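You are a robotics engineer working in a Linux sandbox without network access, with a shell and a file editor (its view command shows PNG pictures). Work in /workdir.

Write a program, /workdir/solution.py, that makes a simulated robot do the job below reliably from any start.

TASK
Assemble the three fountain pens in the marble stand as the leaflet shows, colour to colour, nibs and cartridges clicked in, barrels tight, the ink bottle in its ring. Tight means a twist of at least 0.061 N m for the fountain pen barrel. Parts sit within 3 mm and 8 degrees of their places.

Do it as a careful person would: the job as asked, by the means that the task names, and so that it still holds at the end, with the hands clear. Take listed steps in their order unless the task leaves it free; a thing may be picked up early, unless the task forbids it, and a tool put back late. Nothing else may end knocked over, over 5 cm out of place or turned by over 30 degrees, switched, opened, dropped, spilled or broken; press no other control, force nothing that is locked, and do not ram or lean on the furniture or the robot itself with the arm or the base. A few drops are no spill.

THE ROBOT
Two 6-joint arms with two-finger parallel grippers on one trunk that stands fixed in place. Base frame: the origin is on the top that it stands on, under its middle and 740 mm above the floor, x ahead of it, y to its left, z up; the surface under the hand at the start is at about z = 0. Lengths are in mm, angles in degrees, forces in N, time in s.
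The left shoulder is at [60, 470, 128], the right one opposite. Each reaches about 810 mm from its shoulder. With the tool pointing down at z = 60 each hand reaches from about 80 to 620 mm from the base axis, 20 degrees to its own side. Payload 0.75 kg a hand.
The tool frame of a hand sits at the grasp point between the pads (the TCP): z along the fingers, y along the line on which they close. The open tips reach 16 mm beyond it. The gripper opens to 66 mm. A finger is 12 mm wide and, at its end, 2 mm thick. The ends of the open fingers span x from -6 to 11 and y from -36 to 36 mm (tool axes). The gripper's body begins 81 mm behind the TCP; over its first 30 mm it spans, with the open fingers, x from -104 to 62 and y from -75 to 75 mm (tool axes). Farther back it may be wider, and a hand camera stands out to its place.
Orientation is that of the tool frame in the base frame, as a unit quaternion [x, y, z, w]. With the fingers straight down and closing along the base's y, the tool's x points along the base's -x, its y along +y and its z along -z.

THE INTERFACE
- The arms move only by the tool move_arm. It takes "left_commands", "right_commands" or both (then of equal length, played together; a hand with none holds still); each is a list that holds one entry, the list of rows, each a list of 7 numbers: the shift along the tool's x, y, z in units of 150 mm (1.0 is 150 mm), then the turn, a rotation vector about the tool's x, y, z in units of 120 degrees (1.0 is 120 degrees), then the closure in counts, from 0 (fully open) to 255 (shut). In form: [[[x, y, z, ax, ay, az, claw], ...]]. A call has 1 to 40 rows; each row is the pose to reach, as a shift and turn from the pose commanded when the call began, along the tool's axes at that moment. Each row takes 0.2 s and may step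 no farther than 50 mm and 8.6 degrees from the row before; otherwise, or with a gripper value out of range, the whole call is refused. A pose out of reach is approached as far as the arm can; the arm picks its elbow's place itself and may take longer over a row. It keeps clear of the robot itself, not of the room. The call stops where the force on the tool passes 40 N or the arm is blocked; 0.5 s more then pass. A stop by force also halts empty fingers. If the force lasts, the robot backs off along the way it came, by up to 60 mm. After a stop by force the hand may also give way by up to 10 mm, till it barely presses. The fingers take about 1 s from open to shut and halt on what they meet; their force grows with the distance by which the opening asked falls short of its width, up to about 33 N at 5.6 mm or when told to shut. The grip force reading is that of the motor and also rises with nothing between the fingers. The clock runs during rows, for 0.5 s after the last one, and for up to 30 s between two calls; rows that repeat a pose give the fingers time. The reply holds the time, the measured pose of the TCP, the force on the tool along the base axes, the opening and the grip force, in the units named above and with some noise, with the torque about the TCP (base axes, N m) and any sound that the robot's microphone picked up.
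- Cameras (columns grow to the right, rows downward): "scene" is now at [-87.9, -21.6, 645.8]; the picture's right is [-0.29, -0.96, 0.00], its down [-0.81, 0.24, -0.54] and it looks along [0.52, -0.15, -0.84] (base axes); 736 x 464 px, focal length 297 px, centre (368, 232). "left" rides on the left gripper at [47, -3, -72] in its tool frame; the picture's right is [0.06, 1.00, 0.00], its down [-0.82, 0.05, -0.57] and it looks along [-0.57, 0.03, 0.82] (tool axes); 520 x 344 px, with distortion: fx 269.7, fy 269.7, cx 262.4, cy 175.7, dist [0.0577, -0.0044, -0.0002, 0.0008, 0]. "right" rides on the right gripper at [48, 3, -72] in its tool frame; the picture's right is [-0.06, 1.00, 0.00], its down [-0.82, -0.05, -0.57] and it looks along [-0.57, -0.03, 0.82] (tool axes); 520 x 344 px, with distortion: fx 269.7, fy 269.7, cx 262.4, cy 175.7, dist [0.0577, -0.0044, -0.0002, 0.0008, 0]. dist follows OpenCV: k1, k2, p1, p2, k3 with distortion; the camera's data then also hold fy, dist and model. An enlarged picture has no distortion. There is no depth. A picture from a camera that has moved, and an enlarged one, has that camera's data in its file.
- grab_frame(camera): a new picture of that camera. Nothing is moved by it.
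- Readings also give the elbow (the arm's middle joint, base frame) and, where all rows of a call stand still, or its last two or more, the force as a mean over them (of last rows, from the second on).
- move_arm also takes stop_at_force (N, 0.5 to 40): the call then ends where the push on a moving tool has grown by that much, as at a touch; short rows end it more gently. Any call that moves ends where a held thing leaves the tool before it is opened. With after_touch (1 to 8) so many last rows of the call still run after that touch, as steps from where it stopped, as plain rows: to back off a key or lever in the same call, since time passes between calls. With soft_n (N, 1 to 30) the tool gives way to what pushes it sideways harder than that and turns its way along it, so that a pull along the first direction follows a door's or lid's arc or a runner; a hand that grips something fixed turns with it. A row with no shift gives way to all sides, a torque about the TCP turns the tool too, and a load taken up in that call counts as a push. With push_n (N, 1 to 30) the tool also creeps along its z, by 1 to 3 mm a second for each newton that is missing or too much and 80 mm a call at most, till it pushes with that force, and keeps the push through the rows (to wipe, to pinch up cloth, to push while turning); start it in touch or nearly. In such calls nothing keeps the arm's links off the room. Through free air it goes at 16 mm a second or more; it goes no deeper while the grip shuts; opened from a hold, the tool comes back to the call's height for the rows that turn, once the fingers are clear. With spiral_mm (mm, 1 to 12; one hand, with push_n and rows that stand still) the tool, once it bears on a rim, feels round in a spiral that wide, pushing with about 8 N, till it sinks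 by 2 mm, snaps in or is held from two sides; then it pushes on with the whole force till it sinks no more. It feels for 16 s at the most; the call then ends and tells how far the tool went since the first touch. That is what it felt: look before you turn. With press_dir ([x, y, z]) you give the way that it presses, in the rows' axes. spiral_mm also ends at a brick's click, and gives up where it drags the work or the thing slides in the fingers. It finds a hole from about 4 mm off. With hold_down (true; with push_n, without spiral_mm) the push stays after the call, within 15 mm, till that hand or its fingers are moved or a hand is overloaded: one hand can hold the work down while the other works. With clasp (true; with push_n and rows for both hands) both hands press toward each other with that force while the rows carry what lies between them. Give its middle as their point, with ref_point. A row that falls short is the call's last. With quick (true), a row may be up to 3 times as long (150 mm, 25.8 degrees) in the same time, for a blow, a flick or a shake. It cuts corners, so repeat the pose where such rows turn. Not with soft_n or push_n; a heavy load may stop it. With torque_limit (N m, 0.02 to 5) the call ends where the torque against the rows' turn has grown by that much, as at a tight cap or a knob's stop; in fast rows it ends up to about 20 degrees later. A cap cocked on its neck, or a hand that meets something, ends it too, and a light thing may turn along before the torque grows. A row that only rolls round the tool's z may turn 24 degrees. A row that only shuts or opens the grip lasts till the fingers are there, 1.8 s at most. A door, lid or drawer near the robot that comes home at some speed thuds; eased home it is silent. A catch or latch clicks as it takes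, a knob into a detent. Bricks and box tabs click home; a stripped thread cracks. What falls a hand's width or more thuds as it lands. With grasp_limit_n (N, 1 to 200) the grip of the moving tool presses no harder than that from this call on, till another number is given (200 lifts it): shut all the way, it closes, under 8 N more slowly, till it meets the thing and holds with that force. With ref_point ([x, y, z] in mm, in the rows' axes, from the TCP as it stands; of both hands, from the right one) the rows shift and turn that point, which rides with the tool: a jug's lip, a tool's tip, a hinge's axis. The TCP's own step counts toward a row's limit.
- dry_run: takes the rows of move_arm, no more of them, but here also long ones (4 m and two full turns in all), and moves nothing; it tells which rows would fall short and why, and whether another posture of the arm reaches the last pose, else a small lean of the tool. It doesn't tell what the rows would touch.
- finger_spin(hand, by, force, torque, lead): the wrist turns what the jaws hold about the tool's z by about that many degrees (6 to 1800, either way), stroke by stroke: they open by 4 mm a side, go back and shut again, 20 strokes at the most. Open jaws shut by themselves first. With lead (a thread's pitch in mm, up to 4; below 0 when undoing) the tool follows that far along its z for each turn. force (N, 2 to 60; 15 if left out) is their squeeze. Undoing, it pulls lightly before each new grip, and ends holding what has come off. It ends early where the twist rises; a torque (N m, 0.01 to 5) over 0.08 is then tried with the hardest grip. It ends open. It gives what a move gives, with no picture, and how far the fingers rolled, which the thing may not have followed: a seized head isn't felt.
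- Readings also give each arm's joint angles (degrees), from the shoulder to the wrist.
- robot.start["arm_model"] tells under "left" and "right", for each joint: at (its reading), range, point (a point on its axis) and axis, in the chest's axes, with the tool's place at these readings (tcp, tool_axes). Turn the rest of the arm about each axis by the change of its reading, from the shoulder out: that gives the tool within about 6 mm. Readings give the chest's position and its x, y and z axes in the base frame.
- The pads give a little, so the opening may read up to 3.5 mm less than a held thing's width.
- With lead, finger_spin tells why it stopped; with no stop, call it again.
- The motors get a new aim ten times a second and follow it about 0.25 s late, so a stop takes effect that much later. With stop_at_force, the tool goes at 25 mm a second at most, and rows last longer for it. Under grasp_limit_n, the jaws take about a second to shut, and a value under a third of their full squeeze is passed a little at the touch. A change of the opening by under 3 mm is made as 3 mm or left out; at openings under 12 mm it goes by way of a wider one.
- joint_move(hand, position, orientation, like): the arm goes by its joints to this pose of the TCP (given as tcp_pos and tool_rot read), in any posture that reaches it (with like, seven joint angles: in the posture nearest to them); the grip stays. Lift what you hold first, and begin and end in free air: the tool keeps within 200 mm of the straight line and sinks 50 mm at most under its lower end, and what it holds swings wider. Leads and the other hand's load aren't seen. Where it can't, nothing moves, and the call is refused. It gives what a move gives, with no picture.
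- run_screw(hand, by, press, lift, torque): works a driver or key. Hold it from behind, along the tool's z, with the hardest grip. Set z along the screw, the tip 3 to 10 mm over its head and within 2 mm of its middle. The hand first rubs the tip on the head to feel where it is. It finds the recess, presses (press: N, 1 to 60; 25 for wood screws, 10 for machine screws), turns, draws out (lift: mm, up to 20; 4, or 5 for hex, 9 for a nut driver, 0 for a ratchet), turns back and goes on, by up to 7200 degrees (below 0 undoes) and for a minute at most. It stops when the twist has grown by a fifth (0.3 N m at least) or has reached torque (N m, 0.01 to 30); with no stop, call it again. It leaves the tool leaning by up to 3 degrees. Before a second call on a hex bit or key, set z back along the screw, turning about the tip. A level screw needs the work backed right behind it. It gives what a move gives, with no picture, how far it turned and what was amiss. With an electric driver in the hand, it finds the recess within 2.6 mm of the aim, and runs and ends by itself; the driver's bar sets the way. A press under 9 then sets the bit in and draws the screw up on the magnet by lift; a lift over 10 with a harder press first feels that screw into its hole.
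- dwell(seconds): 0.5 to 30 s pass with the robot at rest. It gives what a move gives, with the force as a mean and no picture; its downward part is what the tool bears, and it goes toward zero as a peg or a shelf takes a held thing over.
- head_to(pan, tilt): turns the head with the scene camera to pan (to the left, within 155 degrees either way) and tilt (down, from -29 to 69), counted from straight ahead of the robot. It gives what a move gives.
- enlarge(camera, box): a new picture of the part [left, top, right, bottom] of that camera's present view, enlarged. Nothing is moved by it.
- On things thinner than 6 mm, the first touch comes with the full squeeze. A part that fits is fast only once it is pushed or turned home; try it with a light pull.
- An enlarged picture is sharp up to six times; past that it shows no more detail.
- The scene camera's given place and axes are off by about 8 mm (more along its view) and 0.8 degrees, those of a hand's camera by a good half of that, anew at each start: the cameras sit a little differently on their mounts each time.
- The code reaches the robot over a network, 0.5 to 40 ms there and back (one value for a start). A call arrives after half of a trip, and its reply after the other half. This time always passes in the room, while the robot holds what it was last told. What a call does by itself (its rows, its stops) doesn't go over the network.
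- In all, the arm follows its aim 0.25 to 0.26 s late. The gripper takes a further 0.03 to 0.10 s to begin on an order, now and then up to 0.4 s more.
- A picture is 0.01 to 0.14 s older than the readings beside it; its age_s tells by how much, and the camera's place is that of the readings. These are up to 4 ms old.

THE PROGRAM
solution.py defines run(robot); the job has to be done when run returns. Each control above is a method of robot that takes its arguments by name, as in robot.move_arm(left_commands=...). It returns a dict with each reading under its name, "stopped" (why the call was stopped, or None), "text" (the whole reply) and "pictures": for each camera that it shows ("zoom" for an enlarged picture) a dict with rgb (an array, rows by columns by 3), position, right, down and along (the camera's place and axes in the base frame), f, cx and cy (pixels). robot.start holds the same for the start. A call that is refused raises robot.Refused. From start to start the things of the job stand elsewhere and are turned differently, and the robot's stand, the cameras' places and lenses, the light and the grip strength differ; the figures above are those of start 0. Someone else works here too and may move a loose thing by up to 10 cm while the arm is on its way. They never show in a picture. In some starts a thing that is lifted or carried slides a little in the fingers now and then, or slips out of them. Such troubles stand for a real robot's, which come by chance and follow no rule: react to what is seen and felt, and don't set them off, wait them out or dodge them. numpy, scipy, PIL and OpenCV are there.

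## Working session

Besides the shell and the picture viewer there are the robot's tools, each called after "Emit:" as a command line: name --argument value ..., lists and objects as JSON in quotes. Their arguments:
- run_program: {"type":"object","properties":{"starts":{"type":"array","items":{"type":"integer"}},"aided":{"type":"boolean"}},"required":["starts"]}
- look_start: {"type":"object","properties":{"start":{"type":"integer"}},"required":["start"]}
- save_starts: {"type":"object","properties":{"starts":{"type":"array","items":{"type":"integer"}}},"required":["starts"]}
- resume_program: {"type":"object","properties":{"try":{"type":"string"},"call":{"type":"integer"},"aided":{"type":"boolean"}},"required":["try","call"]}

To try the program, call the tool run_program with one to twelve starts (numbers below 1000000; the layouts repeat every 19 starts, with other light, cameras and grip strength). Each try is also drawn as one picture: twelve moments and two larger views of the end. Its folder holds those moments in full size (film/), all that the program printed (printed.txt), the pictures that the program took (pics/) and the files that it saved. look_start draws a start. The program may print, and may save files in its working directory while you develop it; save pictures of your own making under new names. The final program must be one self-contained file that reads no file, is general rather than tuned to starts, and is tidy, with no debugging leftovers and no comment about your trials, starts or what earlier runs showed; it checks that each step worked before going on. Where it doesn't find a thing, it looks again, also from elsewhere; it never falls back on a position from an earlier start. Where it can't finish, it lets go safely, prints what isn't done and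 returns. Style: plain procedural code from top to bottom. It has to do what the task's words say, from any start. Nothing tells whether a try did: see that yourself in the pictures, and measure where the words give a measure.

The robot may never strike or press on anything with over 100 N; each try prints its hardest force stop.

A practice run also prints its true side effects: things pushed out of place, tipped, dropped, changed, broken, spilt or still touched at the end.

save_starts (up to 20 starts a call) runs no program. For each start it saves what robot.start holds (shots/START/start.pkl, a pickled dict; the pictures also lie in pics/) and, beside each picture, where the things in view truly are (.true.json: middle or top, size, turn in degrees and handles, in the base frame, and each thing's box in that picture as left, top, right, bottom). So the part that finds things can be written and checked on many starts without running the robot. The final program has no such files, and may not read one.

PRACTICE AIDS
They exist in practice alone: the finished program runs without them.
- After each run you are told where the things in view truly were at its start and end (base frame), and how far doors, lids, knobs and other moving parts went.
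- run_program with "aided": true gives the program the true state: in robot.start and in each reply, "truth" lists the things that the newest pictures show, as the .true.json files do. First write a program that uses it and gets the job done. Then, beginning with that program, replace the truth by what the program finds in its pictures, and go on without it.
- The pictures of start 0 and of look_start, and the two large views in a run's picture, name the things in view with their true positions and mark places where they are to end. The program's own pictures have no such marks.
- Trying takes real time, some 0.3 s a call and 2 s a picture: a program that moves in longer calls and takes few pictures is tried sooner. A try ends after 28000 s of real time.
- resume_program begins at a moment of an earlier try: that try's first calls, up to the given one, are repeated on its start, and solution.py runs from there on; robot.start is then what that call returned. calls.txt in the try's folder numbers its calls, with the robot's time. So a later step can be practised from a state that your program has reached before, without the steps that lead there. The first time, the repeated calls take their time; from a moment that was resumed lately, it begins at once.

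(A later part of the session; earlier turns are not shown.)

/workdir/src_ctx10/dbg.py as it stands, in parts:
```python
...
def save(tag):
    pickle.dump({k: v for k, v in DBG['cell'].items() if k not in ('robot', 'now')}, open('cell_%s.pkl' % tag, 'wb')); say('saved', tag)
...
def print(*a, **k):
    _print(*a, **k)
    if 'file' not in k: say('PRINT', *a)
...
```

Emit:
run_program --starts '[147,148,149,150,151,152,153,154,155,156,157,158]'

```text
start 147: the program ran to its end; ended at 1332 s after 766 calls; force stops 0; side effects: none; picture: runs/051_start147/film.png
truly, at the start (base frame, mm): marble pen stand middle [190.0, -10.0, 24.0], turned 21.0 degrees; fountain pen cap middle [172.0, 265.0, 29.0], turned -178.0 degrees; fountain pen cap middle [307.0, 356.0, 29.0], turned 78.0 degrees; fountain pen cap middle [112.0, 165.0, 29.0], turned -62.0 degrees; ink bottle middle [365.0, -298.0, 27.0], turned 157.0 degrees; nib section middle [327.0, 159.0, 44.0], turned 77.0 degrees; ink cartridge middle [143.0, -260.0, 37.0], turned 110.0 degrees; fountain pen barrel middle [181.0, -198.0, 57.0], turned 110.0 degrees; nib section middle [348.0, 246.0, 44.0], turned 77.0 degrees; ink cartridge middle [127.0, -218.0, 37.0], turned 110.0 degrees; fountain pen barrel middle [196.0, -240.0, 57.0], turned 110.0 degrees; nib section middle [338.0, 202.0, 44.0], turned 77.0 degrees; ink cartridge middle [111.0, -176.0, 37.0], turned 110.0 degrees; fountain pen barrel middle [165.0, -156.0, 57.0], turned 110.0 degrees; letter block middle [313.0, 565.0, 21.0], turned -90.0 degrees; thumb nut middle [405.0, 590.0, 7.0], turned 90.0 degrees
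truly, at the end (base frame, mm): marble pen stand middle [190.0, -10.0, 24.0], turned 21.0 degrees; fountain pen cap middle [113.0, -33.0, 53.0], turned 136.0 degrees; fountain pen cap middle [162.0, -14.0, 53.0], turned 77.0 degrees; fountain pen cap middle [210.0, 4.0, 53.0], turned -39.0 degrees; ink bottle middle [267.0, 20.0, 51.0], turned -121.0 degrees; fountain pen barrel middle [113.0, -33.0, 131.0], turned 67.0 degrees; fountain pen barrel middle [162.0, -14.0, 131.0], turned 128.0 degrees; fountain pen barrel middle [210.0, 4.0, 131.0], turned -34.0 degrees; letter block middle [247.0, 515.0, 21.0], turned -90.0 degrees; letter block middle [247.0, 565.0, 21.0], turned -90.0 degrees; letter block middle [313.0, 565.0, 21.0], turned -90.0 degrees; blue type tray middle [280.0, 540.0, 6.0], turned -90.0 degrees; thumb nut middle [405.0, 590.0, 7.0], turned 90.0 degrees; nib holder middle [309.0, 209.0, 27.0], turned -104.0 degrees; cartridge holder middle [155.0, -208.0, 16.0], turned -70.0 degrees; header stamp block middle [265.0, 770.0, 32.0], turned -90.0 degrees
The three pens and the bottle are in the stand.

start 148: the program ran to its end; ended at 1374 s after 787 calls; force stops 0; side effects: none; picture: runs/051_start148/film.png
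truly, at the start (base frame, mm): marble pen stand middle [251.0, 15.0, 24.0], turned -87.0 degrees; fountain pen cap middle [186.0, 258.0, 29.0], turned 16.0 degrees; fountain pen cap middle [362.0, 346.0, 29.0], turned -79.0 degrees; fountain pen cap middle [337.0, 119.0, 29.0], turned 76.0 degrees; ink bottle middle [379.0, 40.0, 27.0], turned 33.0 degrees; nib section middle [375.0, 190.0, 44.0], turned 91.0 degrees; ink cartridge middle [288.0, -307.0, 37.0], turned 98.0 degrees; fountain pen barrel middle [338.0, -255.0, 57.0], turned 98.0 degrees; nib section middle [373.0, 280.0, 44.0], turned 91.0 degrees; ink cartridge middle [282.0, -263.0, 37.0], turned 98.0 degrees; fountain pen barrel middle [344.0, -299.0, 57.0], turned 98.0 degrees; nib section middle [374.0, 235.0, 44.0], turned 91.0 degrees; fountain pen barrel middle [332.0, -210.0, 57.0], turned 98.0 degrees; cartridge holder middle [311.0, -259.0, 16.0], turned -82.0 degrees; letter block middle [313.0, 565.0, 21.0], turned -90.0 degrees; thumb nut middle [405.0, 590.0, 7.0], turned 90.0 degrees
truly, at the end (base frame, mm): marble pen stand middle [251.0, 15.0, 24.0], turned -87.0 degrees; fountain pen cap middle [252.0, 95.0, 53.0], turned -92.0 degrees; fountain pen cap middle [255.0, 44.0, 53.0], turned 153.0 degrees; fountain pen cap middle [259.0, -8.0, 53.0], turned 29.0 degrees; ink bottle middle [256.0, -66.0, 51.0], turned 36.0 degrees; fountain pen barrel middle [252.0, 95.0, 131.0], turned 125.0 degrees; nib section middle [255.0, 44.0, 72.0], turned 49.0 degrees; fountain pen barrel middle [255.0, 44.0, 131.0], turned 133.0 degrees; nib section middle [259.0, -8.0, 72.0], turned 44.0 degrees; fountain pen barrel middle [259.0, -8.0, 131.0], turned -50.0 degrees; letter block middle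 [247.0, 515.0, 21.0], turned -90.0 degrees; letter block middle [247.0, 565.0, 21.0], turned -90.0 degrees; letter block middle [313.0, 565.0, 21.0], turned -90.0 degrees; blue type tray middle [280.0, 540.0, 6.0], turned -90.0 degrees; thumb nut middle [405.0, 590.0, 7.0], turned 90.0 degrees; cartridge holder middle [311.0, -260.0, 16.0], turned -82.0 degrees
The three pens and the bottle are in the stand.

start 149: the program ran to its end; ended at 1391 s after 782 calls; force stops 0; side effects: none; picture: runs/051_start149/film.png
truly, at the start (base frame, mm): marble pen stand middle [181.0, 20.0, 24.0], turned -122.0 degrees; fountain pen cap middle [81.0, 253.0, 29.0], turned -112.0 degrees; fountain pen cap middle [307.0, 45.0, 29.0], turned 143.0 degrees; fountain pen cap middle [391.0, 144.0, 29.0], turned -38.0 degrees; ink bottle middle [396.0, -117.0, 27.0], turned 42.0 degrees; nib section middle [277.0, 236.0, 44.0], turned 95.0 degrees; ink cartridge middle [284.0, -314.0, 37.0], turned 124.0 degrees; fountain pen barrel middle [306.0, -245.0, 57.0], turned 124.0 degrees; nib section middle [270.0, 326.0, 44.0], turned 95.0 degrees; ink cartridge middle [258.0, -277.0, 37.0], turned 124.0 degrees; fountain pen barrel middle [331.0, -282.0, 57.0], turned 124.0 degrees; nib section middle [274.0, 281.0, 44.0], turned 95.0 degrees; ink cartridge middle [233.0, -240.0, 37.0], turned 124.0 degrees; fountain pen barrel middle [280.0, -208.0, 57.0], turned 124.0 degrees; letter block middle [313.0, 565.0, 21.0], turned -90.0 degrees; thumb nut middle [405.0, 590.0, 7.0], turned 90.0 degrees
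truly, at the end (base frame, mm): marble pen stand middle [181.0, 20.0, 24.0], turned -122.0 degrees; fountain pen cap middle [228.0, 84.0, 53.0], turned -125.0 degrees; fountain pen cap middle [201.0, 40.0, 53.0], turned 54.0 degrees; fountain pen cap middle [173.0, -4.0, 53.0], turned 173.0 degrees; ink bottle middle [137.0, -49.0, 51.0], turned 86.0 degrees; fountain pen barrel middle [228.0, 84.0, 131.0], turned 120.0 degrees; fountain pen barrel middle [201.0, 40.0, 131.0], turned 144.0 degrees; fountain pen barrel middle [173.0, -4.0, 131.0], turned 60.0 degrees; letter block middle [247.0, 515.0, 21.0], turned -90.0 degrees; letter block middle [247.0, 565.0, 21.0], turned -90.0 degrees; letter block middle [313.0, 565.0, 21.0], turned -90.0 degrees; blue type tray middle [280.0, 540.0, 6.0], turned -90.0 degrees; nib holder middle [244.0, 279.0, 27.0], turned -85.0 degrees; cartridge holder middle [282.0, -261.0, 16.0], turned -56.0 degrees; thumb nut middle [405.0, 590.0, 7.0], turned 90.0 degrees; header stamp block middle [265.0, 770.0, 32.0], turned -90.0 degrees
The three pens and the bottle are in the stand.

start 150: the program ran to its end; ended at 1434 s after 801 calls; force stops 0; side effects: none; picture: runs/051_start150/film.png
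truly, at the start (base frame, mm): marble pen stand middle [273.0, -28.0, 24.0], turned -86.0 degrees; fountain pen cap middle [366.0, 125.0, 29.0], turned -40.0 degrees; fountain pen cap middle [142.0, -68.0, 29.0], turned 151.0 degrees; fountain pen cap middle [85.0, -81.0, 29.0], turned 59.0 degrees; ink bottle middle [75.0, -197.0, 27.0], turned -33.0 degrees; nib section middle [259.0, 162.0, 44.0], turned 105.0 degrees; fountain pen barrel middle [291.0, -259.0, 57.0], turned 89.0 degrees; nib section middle [236.0, 249.0, 44.0], turned 105.0 degrees; fountain pen barrel middle [290.0, -304.0, 57.0], turned 89.0 degrees; nib section middle [248.0, 205.0, 44.0], turned 105.0 degrees; fountain pen barrel middle [292.0, -214.0, 57.0], turned 89.0 degrees; letter block middle [313.0, 515.0, 21.0], turned -90.0 degrees; thumb nut middle [405.0, 540.0, 7.0], turned 90.0 degrees; blue type tray middle [280.0, 490.0, 6.0], turned -90.0 degrees; letter block middle [247.0, 465.0, 21.0], turned -90.0 degrees; letter block middle [247.0, 515.0, 21.0], turned -90.0 degrees
truly, at the end (base frame, mm): marble pen stand middle [273.0, -28.0, 24.0], turned -86.0 degrees; fountain pen cap middle [273.0, 53.0, 53.0], turned -90.0 degrees; fountain pen cap middle [276.0, 1.0, 53.0], turned 29.0 degrees; fountain pen cap middle [280.0, -51.0, 53.0], turned 31.0 degrees; ink bottle middle [279.0, -109.0, 51.0], turned -110.0 degrees; fountain pen barrel middle [273.0, 53.0, 131.0], turned 75.0 degrees; fountain pen barrel middle [276.0, 1.0, 131.0], turned -2.0 degrees; fountain pen barrel middle [280.0, -51.0, 131.0], turned 59.0 degrees; letter block middle [247.0, 465.0, 21.0], turned -90.0 degrees; letter block middle [247.0, 515.0, 21.0], turned -90.0 degrees; letter block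 middle [313.0, 515.0, 21.0], turned -90.0 degrees; blue type tray middle [280.0, 490.0, 6.0], turned -90.0 degrees; thumb nut middle [405.0, 540.0, 7.0], turned 90.0 degrees; cartridge holder middle [264.0, -259.0, 16.0], turned -92.0 degrees; header stamp block middle [265.0, 720.0, 32.0], turned -90.0 degrees; nib holder middle [219.0, 197.0, 27.0], turned -75.0 degrees
bottle: the bottle is not where it was
The three pens and the bottle are in the stand.

start 151: the program ran to its end; ended at 1371 s after 787 calls; force stops 0; side effects: none; picture: runs/051_start151/film.png
truly, at the start (base frame, mm): marble pen stand middle [275.0, -27.0, 24.0], turned -86.0 degrees; fountain pen cap middle [220.0, 325.0, 29.0], turned -63.0 degrees; fountain pen cap middle [94.0, -52.0, 29.0], turned 180.0 degrees; fountain pen cap middle [378.0, 2.0, 29.0], turned -44.0 degrees; ink bottle middle [388.0, -113.0, 27.0], turned 1.0 degrees; nib section middle [123.0, 135.0, 44.0], turned 56.0 degrees; ink cartridge middle [294.0, -284.0, 37.0], turned 65.0 degrees; fountain pen barrel middle [365.0, -267.0, 57.0], turned 65.0 degrees; nib section middle [173.0, 209.0, 44.0], turned 56.0 degrees; ink cartridge middle [313.0, -243.0, 37.0], turned 65.0 degrees; fountain pen barrel middle [346.0, -308.0, 57.0], turned 65.0 degrees; nib section middle [148.0, 172.0, 44.0], turned 56.0 degrees; ink cartridge middle [333.0, -202.0, 37.0], turned 65.0 degrees; fountain pen barrel middle [384.0, -227.0, 57.0], turned 65.0 degrees; cartridge holder middle [340.0, -256.0, 16.0], turned -115.0 degrees; letter block middle [313.0, 515.0, 21.0], turned -90.0 degrees
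truly, at the end (base frame, mm): marble pen stand middle [276.0, -26.0, 24.0], turned -86.0 degrees; fountain pen cap middle [275.0, 54.0, 53.0], turned -148.0 degrees; fountain pen cap middle [279.0, 2.0, 53.0], turned 91.0 degrees; fountain pen cap middle [284.0, -50.0, 53.0], turned -87.0 degrees; ink bottle middle [282.0, -107.0, 51.0], turned 58.0 degrees; fountain pen barrel middle [275.0, 54.0, 131.0], turned 82.0 degrees; fountain pen barrel middle [279.0, 2.0, 131.0], turned -19.0 degrees; fountain pen barrel middle [283.0, -50.0, 131.0], turned 39.0 degrees; letter block middle [247.0, 465.0, 21.0], turned -90.0 degrees; letter block middle [247.0, 515.0, 21.0], turned -90.0 degrees; letter block middle [313.0, 515.0, 21.0], turned -90.0 degrees; blue type tray middle [280.0, 490.0, 6.0], turned -90.0 degrees; thumb nut middle [405.0, 540.0, 7.0], turned 90.0 degrees; cartridge holder middle [340.0, -256.0, 16.0], turned -115.0 degrees; header stamp block middle [265.0, 720.0, 32.0], turned -90.0 degrees; nib holder middle [124.0, 189.0, 27.0], turned -125.0 degrees
bottle: the bottle is not where it was
The three pens and the bottle are in the stand.

start 152: the program ran to its end; ended at 1401 s after 771 calls; force stops 0; side effects: none; picture: runs/051_start152/film.png
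truly, at the start (base frame, mm): marble pen stand middle [226.0, -106.0, 24.0], turned 169.0 degrees; fountain pen cap middle [418.0, 46.0, 29.0], turned -61.0 degrees; fountain pen cap middle [136.0, 99.0, 29.0], turned -67.0 degrees; fountain pen cap middle [102.0, 194.0, 29.0], turned -6.0 degrees; ink bottle middle [392.0, -366.0, 27.0], turned -49.0 degrees; nib section middle [404.0, 182.0, 44.0], turned 109.0 degrees; fountain pen barrel middle [163.0, -265.0, 57.0], turned 105.0 degrees; nib section middle [374.0, 266.0, 44.0], turned 109.0 degrees; fountain pen barrel middle [174.0, -308.0, 57.0], turned 105.0 degrees; nib section middle [389.0, 224.0, 44.0], turned 109.0 degrees; fountain pen barrel middle [151.0, -221.0, 57.0], turned 105.0 degrees; letter block middle [313.0, 515.0, 21.0], turned -90.0 degrees; thumb nut middle [405.0, 540.0, 7.0], turned 90.0 degrees; blue type tray middle [280.0, 490.0, 6.0], turned -90.0 degrees; letter block middle [247.0, 465.0, 21.0], turned -90.0 degrees; letter block middle [247.0, 515.0, 21.0], turned -90.0 degrees
truly, at the end (base frame, mm): marble pen stand middle [226.0, -106.0, 24.0], turned 169.0 degrees; fountain pen cap middle [304.0, -126.0, 53.0], turned -132.0 degrees; fountain pen cap middle [253.0, -117.0, 53.0], turned 169.0 degrees; fountain pen cap middle [202.0, -107.0, 53.0], turned -135.0 degrees; ink bottle middle [146.0, -90.0, 51.0], turned -120.0 degrees; fountain pen barrel middle [304.0, -126.0, 131.0], turned 95.0 degrees; fountain pen barrel middle [253.0, -117.0, 131.0], turned -26.0 degrees; fountain pen barrel middle [202.0, -107.0, 131.0], turned -31.0 degrees; letter block middle [247.0, 465.0, 21.0], turned -90.0 degrees; letter block middle [247.0, 515.0, 21.0], turned -90.0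 degrees; letter block middle [313.0, 515.0, 21.0], turned -90.0 degrees; blue type tray middle [280.0, 490.0, 6.0], turned -90.0 degrees; thumb nut middle [405.0, 540.0, 7.0], turned 90.0 degrees; cartridge holder middle [136.0, -272.0, 16.0], turned -75.0 degrees; header stamp block middle [265.0, 720.0, 32.0], turned -90.0 degrees; clamp frame middle [370.0, 720.0, 18.0], turned -90.0 degrees
The three pens and the bottle are in the stand.

start 153: the program ran to its end; ended at 1444 s after 819 calls; force stops 0; side effects: none; picture: runs/051_start153/film.png
truly, at the start (base frame, mm): marble pen stand middle [294.0, -30.0, 24.0], turned -89.0 degrees; fountain pen cap middle [152.0, 173.0, 29.0], turned -117.0 degrees; fountain pen cap middle [168.0, -119.0, 29.0], turned -53.0 degrees; fountain pen cap middle [83.0, 0.0, 29.0], turned 92.0 degrees; ink bottle middle [430.0, -2.0, 27.0], turned -28.0 degrees; nib section middle [323.0, 185.0, 44.0], turned 80.0 degrees; ink cartridge middle [86.0, -274.0, 37.0], turned 85.0 degrees; fountain pen barrel middle [147.0, -235.0, 57.0], turned 85.0 degrees; nib section middle [339.0, 273.0, 44.0], turned 80.0 degrees; ink cartridge middle [90.0, -229.0, 37.0], turned 85.0 degrees; fountain pen barrel middle [142.0, -280.0, 57.0], turned 85.0 degrees; nib section middle [331.0, 229.0, 44.0], turned 80.0 degrees; ink cartridge middle [94.0, -185.0, 37.0], turned 85.0 degrees; fountain pen barrel middle [151.0, -190.0, 57.0], turned 85.0 degrees; letter block middle [313.0, 515.0, 21.0], turned -90.0 degrees; thumb nut middle [405.0, 540.0, 7.0], turned 90.0 degrees
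truly, at the end (base frame, mm): marble pen stand middle [294.0, -30.0, 24.0], turned -89.0 degrees; fountain pen cap middle [298.0, 50.0, 53.0], turned 147.0 degrees; fountain pen cap middle [299.0, -2.0, 53.0], turned -154.0 degrees; fountain pen cap middle [300.0, -54.0, 53.0], turned 26.0 degrees; ink bottle middle [295.0, -111.0, 51.0], turned -11.0 degrees; fountain pen barrel middle [298.0, 50.0, 131.0], turned -158.0 degrees; fountain pen barrel middle [299.0, -2.0, 131.0], turned 141.0 degrees; fountain pen barrel middle [300.0, -54.0, 131.0], turned 5.0 degrees; letter block middle [247.0, 465.0, 21.0], turned -90.0 degrees; letter block middle [247.0, 515.0, 21.0], turned -90.0 degrees; letter block middle [313.0, 515.0, 21.0], turned -90.0 degrees; blue type tray middle [280.0, 490.0, 6.0], turned -90.0 degrees; thumb nut middle [405.0, 540.0, 7.0], turned 90.0 degrees; header stamp block middle [265.0, 720.0, 32.0], turned -90.0 degrees; nib holder middle [301.0, 235.0, 27.0], turned -100.0 degrees; cartridge holder middle [120.0, -232.0, 16.0], turned -96.0 degrees
The three pens and the bottle are in the stand.

start 154: the program ran to its end; ended at 1400 s after 767 calls; force stops 0; side effects: none; picture: runs/051_start154/film.png
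truly, at the start (base frame, mm): marble pen stand middle [157.0, -54.0, 24.0], turned -90.0 degrees; fountain pen cap middle [306.0, 256.0, 29.0], turned 126.0 degrees; fountain pen cap middle [262.0, 6.0, 29.0], turned 84.0 degrees; fountain pen cap middle [305.0, -33.0, 29.0], turned -174.0 degrees; ink bottle middle [342.0, -93.0, 27.0], turned -5.0 degrees; nib section middle [298.0, 91.0, 44.0], turned 84.0 degrees; ink cartridge middle [173.0, -345.0, 37.0], turned 113.0 degrees; fountain pen barrel middle [208.0, -282.0, 57.0], turned 113.0 degrees; nib section middle [308.0, 181.0, 44.0], turned 84.0 degrees; ink cartridge middle [156.0, -304.0, 37.0], turned 113.0 degrees; fountain pen barrel middle [225.0, -323.0, 57.0], turned 113.0 degrees; nib section middle [303.0, 136.0, 44.0], turned 84.0 degrees; ink cartridge middle [138.0, -262.0, 37.0], turned 113.0 degrees; fountain pen barrel middle [191.0, -240.0, 57.0], turned 113.0 degrees; letter block middle [313.0, 515.0, 21.0], turned -90.0 degrees; thumb nut middle [405.0, 540.0, 7.0], turned 90.0 degrees
truly, at the end (base frame, mm): marble pen stand middle [157.0, -54.0, 24.0], turned -90.0 degrees; fountain pen cap middle [163.0, 26.0, 53.0], turned 26.0 degrees; fountain pen cap middle [163.0, -26.0, 53.0], turned -31.0 degrees; fountain pen cap middle [163.0, -77.0, 53.0], turned 90.0 degrees; ink bottle middle [157.0, -135.0, 51.0], turned 100.0 degrees; fountain pen barrel middle [163.0, 26.0, 131.0], turned -178.0 degrees; fountain pen barrel middle [163.0, -26.0, 131.0], turned 21.0 degrees; fountain pen barrel middle [163.0, -77.0, 131.0], turned 21.0 degrees; letter block middle [247.0, 465.0, 21.0], turned -90.0 degrees; letter block middle [247.0, 515.0, 21.0], turned -90.0 degrees; letter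 block middle [313.0, 515.0, 21.0], turned -90.0 degrees; blue type tray middle [280.0, 490.0, 6.0], turned -90.0 degrees; cartridge holder middle [183.0, -292.0, 16.0], turned -68.0 degrees; thumb nut middle [405.0, 540.0, 7.0], turned 90.0 degrees; header stamp block middle [265.0, 720.0, 32.0], turned -90.0 degrees; clamp frame middle [370.0, 720.0, 18.0], turned -90.0 degrees
The three pens and the bottle are in the stand.

start 155: the program ran to its end; ended at 1383 s after 767 calls; force stops 0; side effects: none; picture: runs/051_start155/film.png
truly, at the start (base frame, mm): marble pen stand middle [317.0, -51.0, 24.0], turned 116.0 degrees; fountain pen cap middle [126.0, -17.0, 29.0], turned 93.0 degrees; fountain pen cap middle [107.0, -77.0, 29.0], turned -153.0 degrees; fountain pen cap middle [197.0, 18.0, 29.0], turned -129.0 degrees; ink bottle middle [363.0, -310.0, 27.0], turned 50.0 degrees; nib section middle [183.0, 155.0, 44.0], turned 96.0 degrees; ink cartridge middle [225.0, -310.0, 37.0], turned 90.0 degrees; fountain pen barrel middle [282.0, -265.0, 57.0], turned 90.0 degrees; nib section middle [174.0, 245.0, 44.0], turned 96.0 degrees; ink cartridge middle [225.0, -265.0, 37.0], turned 90.0 degrees; fountain pen barrel middle [282.0, -310.0, 57.0], turned 90.0 degrees; nib section middle [179.0, 200.0, 44.0], turned 96.0 degrees; ink cartridge middle [225.0, -220.0, 37.0], turned 90.0 degrees; fountain pen barrel middle [282.0, -220.0, 57.0], turned 90.0 degrees; letter block middle [313.0, 515.0, 21.0], turned -90.0 degrees; thumb nut middle [405.0, 540.0, 7.0], turned 90.0 degrees
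truly, at the end (base frame, mm): marble pen stand middle [317.0, -51.0, 24.0], turned 116.0 degrees; fountain pen cap middle [347.0, -125.0, 53.0], turned -129.0 degrees; fountain pen cap middle [324.0, -79.0, 53.0], turned -8.0 degrees; fountain pen cap middle [301.0, -32.0, 53.0], turned -9.0 degrees; ink bottle middle [281.0, 23.0, 51.0], turned -44.0 degrees; fountain pen barrel middle [347.0, -125.0, 131.0], turned -158.0 degrees; nib section middle [324.0, -79.0, 72.0], turned -161.0 degrees; fountain pen barrel middle [324.0, -79.0, 131.0], turned -130.0 degrees; fountain pen barrel middle [301.0, -32.0, 131.0], turned 143.0 degrees; letter block middle [247.0, 465.0, 21.0], turned -90.0 degrees; letter block middle [247.0, 515.0, 21.0], turned -90.0 degrees; letter block middle [313.0, 515.0, 21.0], turned -90.0 degrees; blue type tray middle [280.0, 490.0, 6.0], turned -90.0 degrees; thumb nut middle [405.0, 540.0, 7.0], turned 90.0 degrees; cartridge holder middle [255.0, -266.0, 16.0], turned -90.0 degrees; header stamp block middle [265.0, 720.0, 32.0], turned -90.0 degrees
The three pens and the bottle are in the stand.

start 156: the program ran to its end; ended at 1389 s after 787 calls; force stops 0; side effects: none; picture: runs/051_start156/film.png
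truly, at the start (base frame, mm): marble pen stand middle [249.0, -50.0, 24.0], turned -76.0 degrees; fountain pen cap middle [420.0, 187.0, 29.0], turned 98.0 degrees; fountain pen cap middle [374.0, -113.0, 29.0], turned 140.0 degrees; fountain pen cap middle [327.0, 163.0, 29.0], turned -118.0 degrees; ink bottle middle [82.0, -39.0, 27.0], turned -5.0 degrees; nib section middle [184.0, 138.0, 44.0], turned 85.0 degrees; ink cartridge middle [266.0, -309.0, 37.0], turned 74.0 degrees; fountain pen barrel middle [333.0, -281.0, 57.0], turned 74.0 degrees; nib section middle [193.0, 228.0, 44.0], turned 85.0 degrees; ink cartridge middle [278.0, -265.0, 37.0], turned 74.0 degrees; fountain pen barrel middle [321.0, -324.0, 57.0], turned 74.0 degrees; nib section middle [188.0, 183.0, 44.0], turned 85.0 degrees; ink cartridge middle [290.0, -222.0, 37.0], turned 74.0 degrees; fountain pen barrel middle [345.0, -238.0, 57.0], turned 74.0 degrees; nib holder middle [159.0, 186.0, 27.0], turned -95.0 degrees; fountain pen leaflet middle [570.0, -110.0, 133.0], turned -89.0 degrees
truly, at the end (base frame, mm): marble pen stand middle [249.0, -50.0, 24.0], turned -76.0 degrees; fountain pen cap middle [236.0, 29.0, 53.0], turned -20.0 degrees; fountain pen cap middle [248.0, -22.0, 53.0], turned 39.0 degrees; fountain pen cap middle [261.0, -72.0, 53.0], turned 164.0 degrees; ink bottle middle [269.0, -129.0, 51.0], turned -17.0 degrees; fountain pen barrel middle [236.0, 29.0, 131.0], turned 24.0 degrees; fountain pen barrel middle [248.0, -22.0, 131.0], turned -7.0 degrees; fountain pen barrel middle [261.0, -72.0, 131.0], turned -1.0 degrees; letter block middle [247.0, 465.0, 21.0], turned -90.0 degrees; letter block middle [247.0, 515.0, 21.0], turned -90.0 degrees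; letter block middle [313.0, 515.0, 21.0], turned -90.0 degrees; blue type tray middle [280.0, 490.0, 6.0], turned -90.0 degrees; thumb nut middle [405.0, 540.0, 7.0], turned 90.0 degrees; cartridge holder middle [307.0, -274.0, 16.0], turned -106.0 degrees; header stamp block middle [265.0, 720.0, 32.0], turned -90.0 degrees; nib holder middle [159.0, 186.0, 27.0], turned -95.0 degrees
The three pens and the bottle are in the stand.

start 157: the program ran to its end; ended at 1457 s after 789 calls; force stops 0; side effects: none; picture: runs/051_start157/film.png
truly, at the start (base frame, mm): marble pen stand middle [302.0, -43.0, 24.0], turned 148.0 degrees; fountain pen cap middle [107.0, -26.0, 29.0], turned -50.0 degrees; fountain pen cap middle [131.0, 69.0, 29.0], turned 30.0 degrees; fountain pen cap middle [387.0, 142.0, 29.0], turned -58.0 degrees; ink bottle middle [318.0, -198.0, 27.0], turned 5.0 degrees; nib section middle [283.0, 127.0, 44.0], turned 96.0 degrees; fountain pen barrel middle [191.0, -269.0, 57.0], turned 98.0 degrees; nib section middle [273.0, 216.0, 44.0], turned 96.0 degrees; fountain pen barrel middle [198.0, -314.0, 57.0], turned 98.0 degrees; nib section middle [278.0, 171.0, 44.0], turned 96.0 degrees; fountain pen barrel middle [184.0, -225.0, 57.0], turned 98.0 degrees; letter block middle [313.0, 515.0, 21.0], turned -90.0 degrees; thumb nut middle [405.0, 540.0, 7.0], turned 90.0 degrees; blue type tray middle [280.0, 490.0, 6.0], turned -90.0 degrees; letter block middle [247.0, 465.0, 21.0], turned -90.0 degrees; letter block middle [247.0, 515.0, 21.0], turned -90.0 degrees
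truly, at the end (base frame, mm): marble pen stand middle [302.0, -43.0, 24.0], turned 148.0 degrees; fountain pen cap middle [367.0, -90.0, 53.0], turned 85.0 degrees; fountain pen cap middle [323.0, -63.0, 53.0], turned -152.0 degrees; fountain pen cap middle [279.0, -35.0, 53.0], turned -93.0 degrees; ink bottle middle [233.0, 1.0, 51.0], turned -130.0 degrees; fountain pen barrel middle [367.0, -90.0, 131.0], turned -125.0 degrees; fountain pen barrel middle [323.0, -63.0, 131.0], turned -118.0 degrees; fountain pen barrel middle [279.0, -35.0, 131.0], turned 66.0 degrees; letter block middle [247.0, 465.0, 21.0], turned -90.0 degrees; letter block middle [247.0, 515.0, 21.0], turned -90.0 degrees; letter block middle [313.0, 515.0, 21.0], turned -90.0 degrees; blue type tray middle [280.0, 490.0, 6.0], turned -90.0 degrees; thumb nut middle [405.0, 540.0, 7.0], turned 90.0 degrees; cartridge holder middle [164.0, -274.0, 16.0], turned -82.0 degrees; header stamp block middle [265.0, 720.0, 32.0], turned -90.0 degrees; nib holder middle [248.0, 168.0, 27.0], turned -84.0 degrees
The three pens and the bottle are in the stand.

start 158: the program ran to its end; ended at 1437 s after 804 calls; force stops 0; side effects: none; picture: runs/051_start158/film.png
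truly, at the start (base frame, mm): marble pen stand middle [320.0, -11.0, 24.0], turned 26.0 degrees; fountain pen cap middle [93.0, -14.0, 29.0], turned 170.0 degrees; fountain pen cap middle [167.0, 142.0, 29.0], turned 51.0 degrees; fountain pen cap middle [104.0, 174.0, 29.0], turned 157.0 degrees; ink bottle middle [216.0, -159.0, 27.0], turned -53.0 degrees; nib section middle [363.0, 172.0, 44.0], turned 70.0 degrees; ink cartridge middle [224.0, -359.0, 37.0], turned 100.0 degrees; fountain pen barrel middle [272.0, -305.0, 57.0], turned 100.0 degrees; nib section middle [393.0, 257.0, 44.0], turned 70.0 degrees; ink cartridge middle [216.0, -315.0, 37.0], turned 100.0 degrees; fountain pen barrel middle [280.0, -349.0, 57.0], turned 100.0 degrees; nib section middle [378.0, 214.0, 44.0], turned 70.0 degrees; ink cartridge middle [209.0, -270.0, 37.0], turned 100.0 degrees; fountain pen barrel middle [265.0, -261.0, 57.0], turned 100.0 degrees; letter block middle [313.0, 515.0, 21.0], turned -90.0 degrees; cartridge holder middle [246.0, -310.0, 16.0], turned -80.0 degrees
truly, at the end (base frame, mm): marble pen stand middle [320.0, -11.0, 24.0], turned 26.0 degrees; fountain pen cap middle [246.0, -41.0, 53.0], turned -155.0 degrees; fountain pen cap middle [292.0, -18.0, 53.0], turned 82.0 degrees; fountain pen cap middle [339.0, 5.0, 53.0], turned -158.0 degrees; ink bottle middle [394.0, 26.0, 51.0], turned -115.0 degrees; fountain pen barrel middle [246.0, -41.0, 131.0], turned 128.0 degrees; nib section middle [292.0, -18.0, 72.0], turned -42.0 degrees; fountain pen barrel middle [292.0, -18.0, 131.0], turned -57.0 degrees; nib section middle [339.0, 5.0, 72.0], turned -41.0 degrees; fountain pen barrel middle [339.0, 5.0, 131.0], turned 48.0 degrees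; letter block middle [247.0, 465.0, 21.0], turned -90.0 degrees; letter block middle [247.0, 515.0, 21.0], turned -90.0 degrees; letter block middle [313.0, 515.0, 21.0], turned -90.0 degrees; blue type tray middle [280.0, 490.0, 6.0], turned -90.0 degrees; cartridge holder middle [246.0, -310.0, 16.0], turned -80.0 degrees; thumb nut middle [405.0, 540.0, 7.0], turned 90.0 degrees
The three pens and the bottle are in the stand.
```

View /workdir/runs/051_start151/film.png

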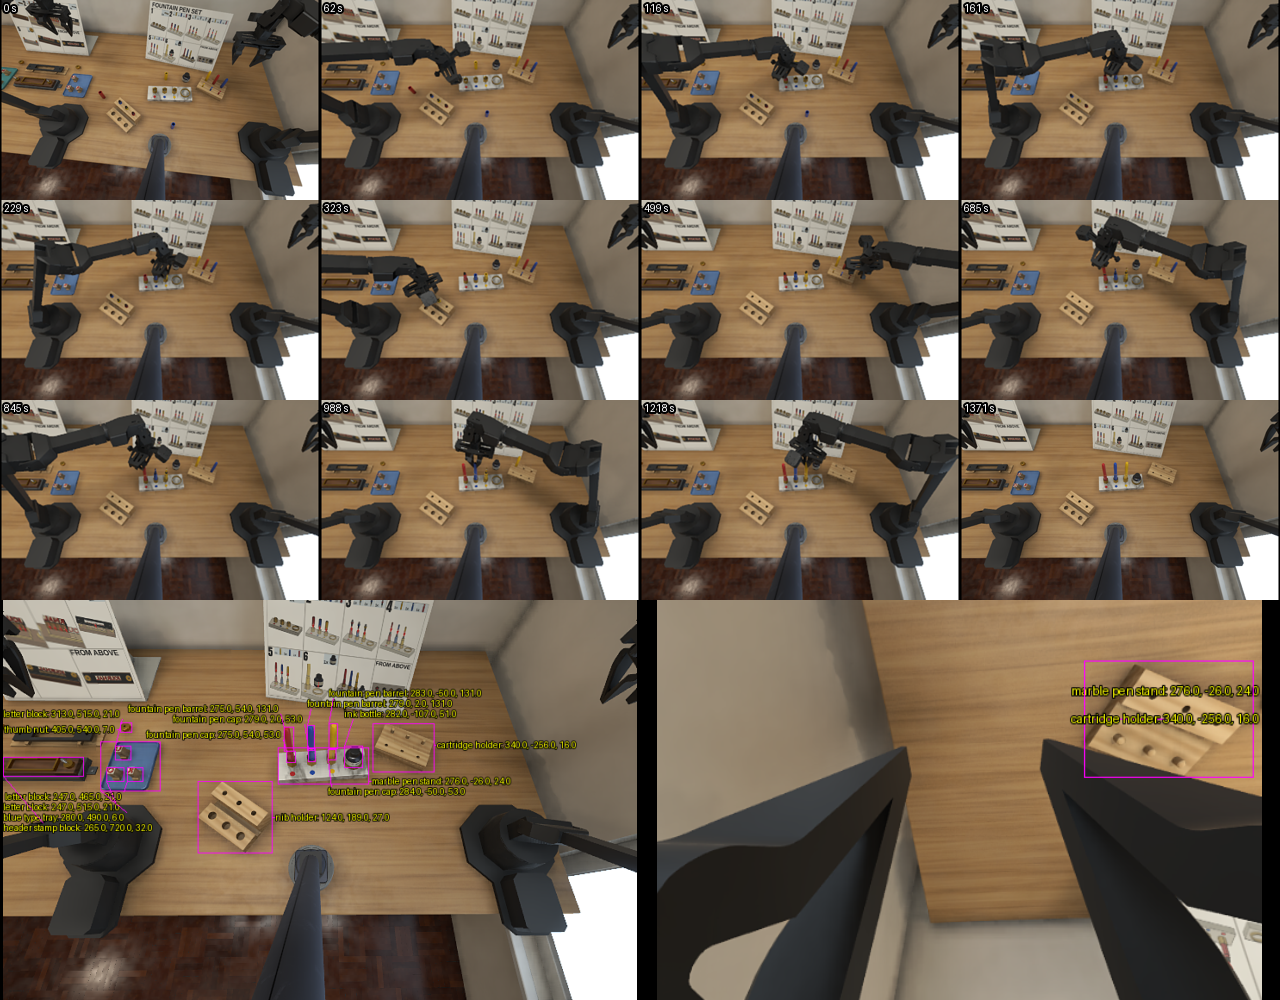

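```bash
cd /workdir && ls runs/051_start151 runs/051_start151/film; head -c 1500 runs/051_start151/calls.txt; echo; tail -n 5 runs/051_start151/calls.txt | cut -c1-400
```

```text
runs/051_start151:
calls.txt
film
film.png
pics
printed.txt
solution.py

runs/051_start151/film:
00_0s.png
01_62s.png
02_116s.png
03_161s.png
04_229s.png
05_323s.png
06_499s.png
07_685s.png
08_845s.png
09_988s.png
10_1218s.png
11_1371s.png
1 3.4 s move_arm
2 4.2 s joint_move
3 7.5 s move_arm
4 8.3 s joint_move
5 9.3 s head_to
6 9.3 s enlarge
7 9.4 s enlarge
8 9.4 s enlarge
9 9.4 s enlarge
10 24.9 s move_arm
11 24.9 s enlarge
12 25.0 s enlarge
13 26.2 s move_arm
14 26.2 s enlarge
15 26.3 s enlarge
16 27.3 s move_arm
17 27.3 s enlarge
18 27.4 s enlarge
19 29.1 s move_arm
20 34.9 s move_arm
21 35.0 s enlarge
22 37.1 s enlarge
23 38.7 s enlarge
24 44.7 s move_arm
25 44.8 s enlarge
26 55.0 s move_arm
27 55.0 s enlarge
28 62.2 s move_arm
29 62.3 s enlarge
30 64.5 s move_arm
31 71.3 s move_arm
32 71.4 s enlarge
33 72.6 s enlarge
34 73.8 s move_arm
35 77.3 s move_arm
36 78.7 s move_arm
37 78.7 s enlarge
38 80.1 s move_arm
39 81.2 s move_arm
40 82.5 s move_arm
41 83.7 s move_arm
42 84.8 s move_arm
43 86.1 s move_arm
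44 87.2 s move_arm
45 88.5 s move_arm
46 96.5 s move_arm
47 96.6 s enlarge
48 98.1 s enlarge
49 99.8 s move_arm
50 100.9 s move_arm
51 102.2 s move_arm
52 103.6 s move_arm
53 104.9 s move_arm
54 106.0 s move_arm
55 107.2 s move_arm
56 108.5 s move_arm
57 109.8 s move_arm
58 111.1 s move_arm
59 112.5 s move_arm
60 114.0 s move_arm
61 115.5 s move_arm
62 117.0 s move_arm
63 118.0 s move_arm
64 119.7 s move_arm
65 121.6 s move_arm
66 121.7 s enlarge
67 123.9 s move_arm
68 129.6 s move_arm
69 129.6 s enlarge
70 130.9 s enlarge
71 132.2 s move_arm
72 133.3 s move_arm
73 134.7 s move_arm
74 134.7 s enlarge
75 136.4 s move_arm
76 137.8 s move_arm
77 138.9 s move_arm
78 140.2 s move_arm
79 141.5 s move_arm
80 142.8 
783 1360.1 s move_arm
784 1361.9 s move_arm
785 1361.9 s enlarge
786 1370.0 s move_arm
787 1370.7 s joint_move
```

```bash
cd /workdir && cat > tmp/chk.py <<'E'
import numpy as np
D={147:((190,-10,21),[(113,-33),(162,-14),(210,4)],(267,20)),
148:((251,15,-87),[(252,95),(255,44),(259,-8)],(256,-66)),
149:((181,20,-122),[(228,84),(201,40),(173,-4)],(137,-49)),
150:((273,-28,-86),[(273,53),(276,1),(280,-51)],(279,-109)),
151:((276,-26,-86),[(275,54),(279,2),(283,-50)],(282,-107)),
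152:((226,-106,169),[(304,-126),(253,-117),(202,-107)],(146,-90)),
153:((294,-30,-89),[(298,50),(299,-2),(300,-54)],(295,-111)),
154:((157,-54,-90),[(163,26),(163,-26),(163,-77)],(157,-135)),
155:((317,-51,116),[(347,-125),(324,-79),(301,-32)],(281,23)),
156:((249,-50,-76),[(236,29),(248,-22),(261,-72)],(269,-129)),
157:((302,-43,148),[(367,-90),(323,-63),(279,-35)],(233,1)),
158:((320,-11,26),[(246,-41),(292,-18),(339,5)],(394,26))}
S=np.array([(-80.2,5.87),(-28.2,5.87),(23.8,5.87),(81.9,0)])
for k,((x,y,a),p,b) in D.items():
    a=np.radians(a);R=np.array([[np.cos(a),-np.sin(a)],[np.sin(a),np.cos(a)]])
    print(k,np.round(np.linalg.norm(S@R.T+(x,y)-np.array(p+[b]),axis=1),1))
E
python3 tmp/chk.py
python3 - <<'E'
from PIL import Image, ImageDraw
import glob
W=Image.new('RGB',(4*380,3*290))
for i,s in enumerate(range(147,159)):
    f=sorted(glob.glob(f'/workdir/runs/051_start{s}/film/11_*'))[0]
    im=Image.open(f).convert('RGB')
    c=im.crop((270,105,460,250)).resize((380,290),Image.LANCZOS)
    ImageDraw.Draw(c).text((4,4),str(s),fill=(255,255,255))
    W.paste(c,((i%4)*380,(i//4)*290))
W.save('/workdir/tmp/ends051.png')
W=Image.new('RGB',(4*400,2*260))
for r,s in enumerate((150,151)):
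    fs=sorted(glob.glob(f'/workdir/runs/051_start{s}/film/*'))
    for i,k in enumerate((1,5,9,10)):
        im=Image.open(fs[k]).convert('RGB').crop((200,80,600,340))
        ImageDraw.Draw(im).text((4,4),f'{s} '+fs[k].split('/')[-1],fill=(255,255,255))
        W.paste(im,(i*400,r*260))
W.save('/workdir/tmp/bottle051.png')
E
```

```text
147 [0.3 0.8 0.1 0.8]
148 [0.8 0.7 1.  1.1]
149 [1.  0.8 0.8 0.8]
150 [0.6 1.  0.6 0.8]
151 [1.3 1.  0.8 0.8]
152 [1.1 0.5 0.5 0.5]
153 [0.6 0.5 0.4 1. ]
154 [0.2 0.2 0.8 0.9]
155 [0.7 0.1 0.3 0.4]
156 [0.7 0.8 0.6 0.5]
157 [0.5 0.2 0.5 0.8]
158 [0.7 0.1 0.3 1.2]
```

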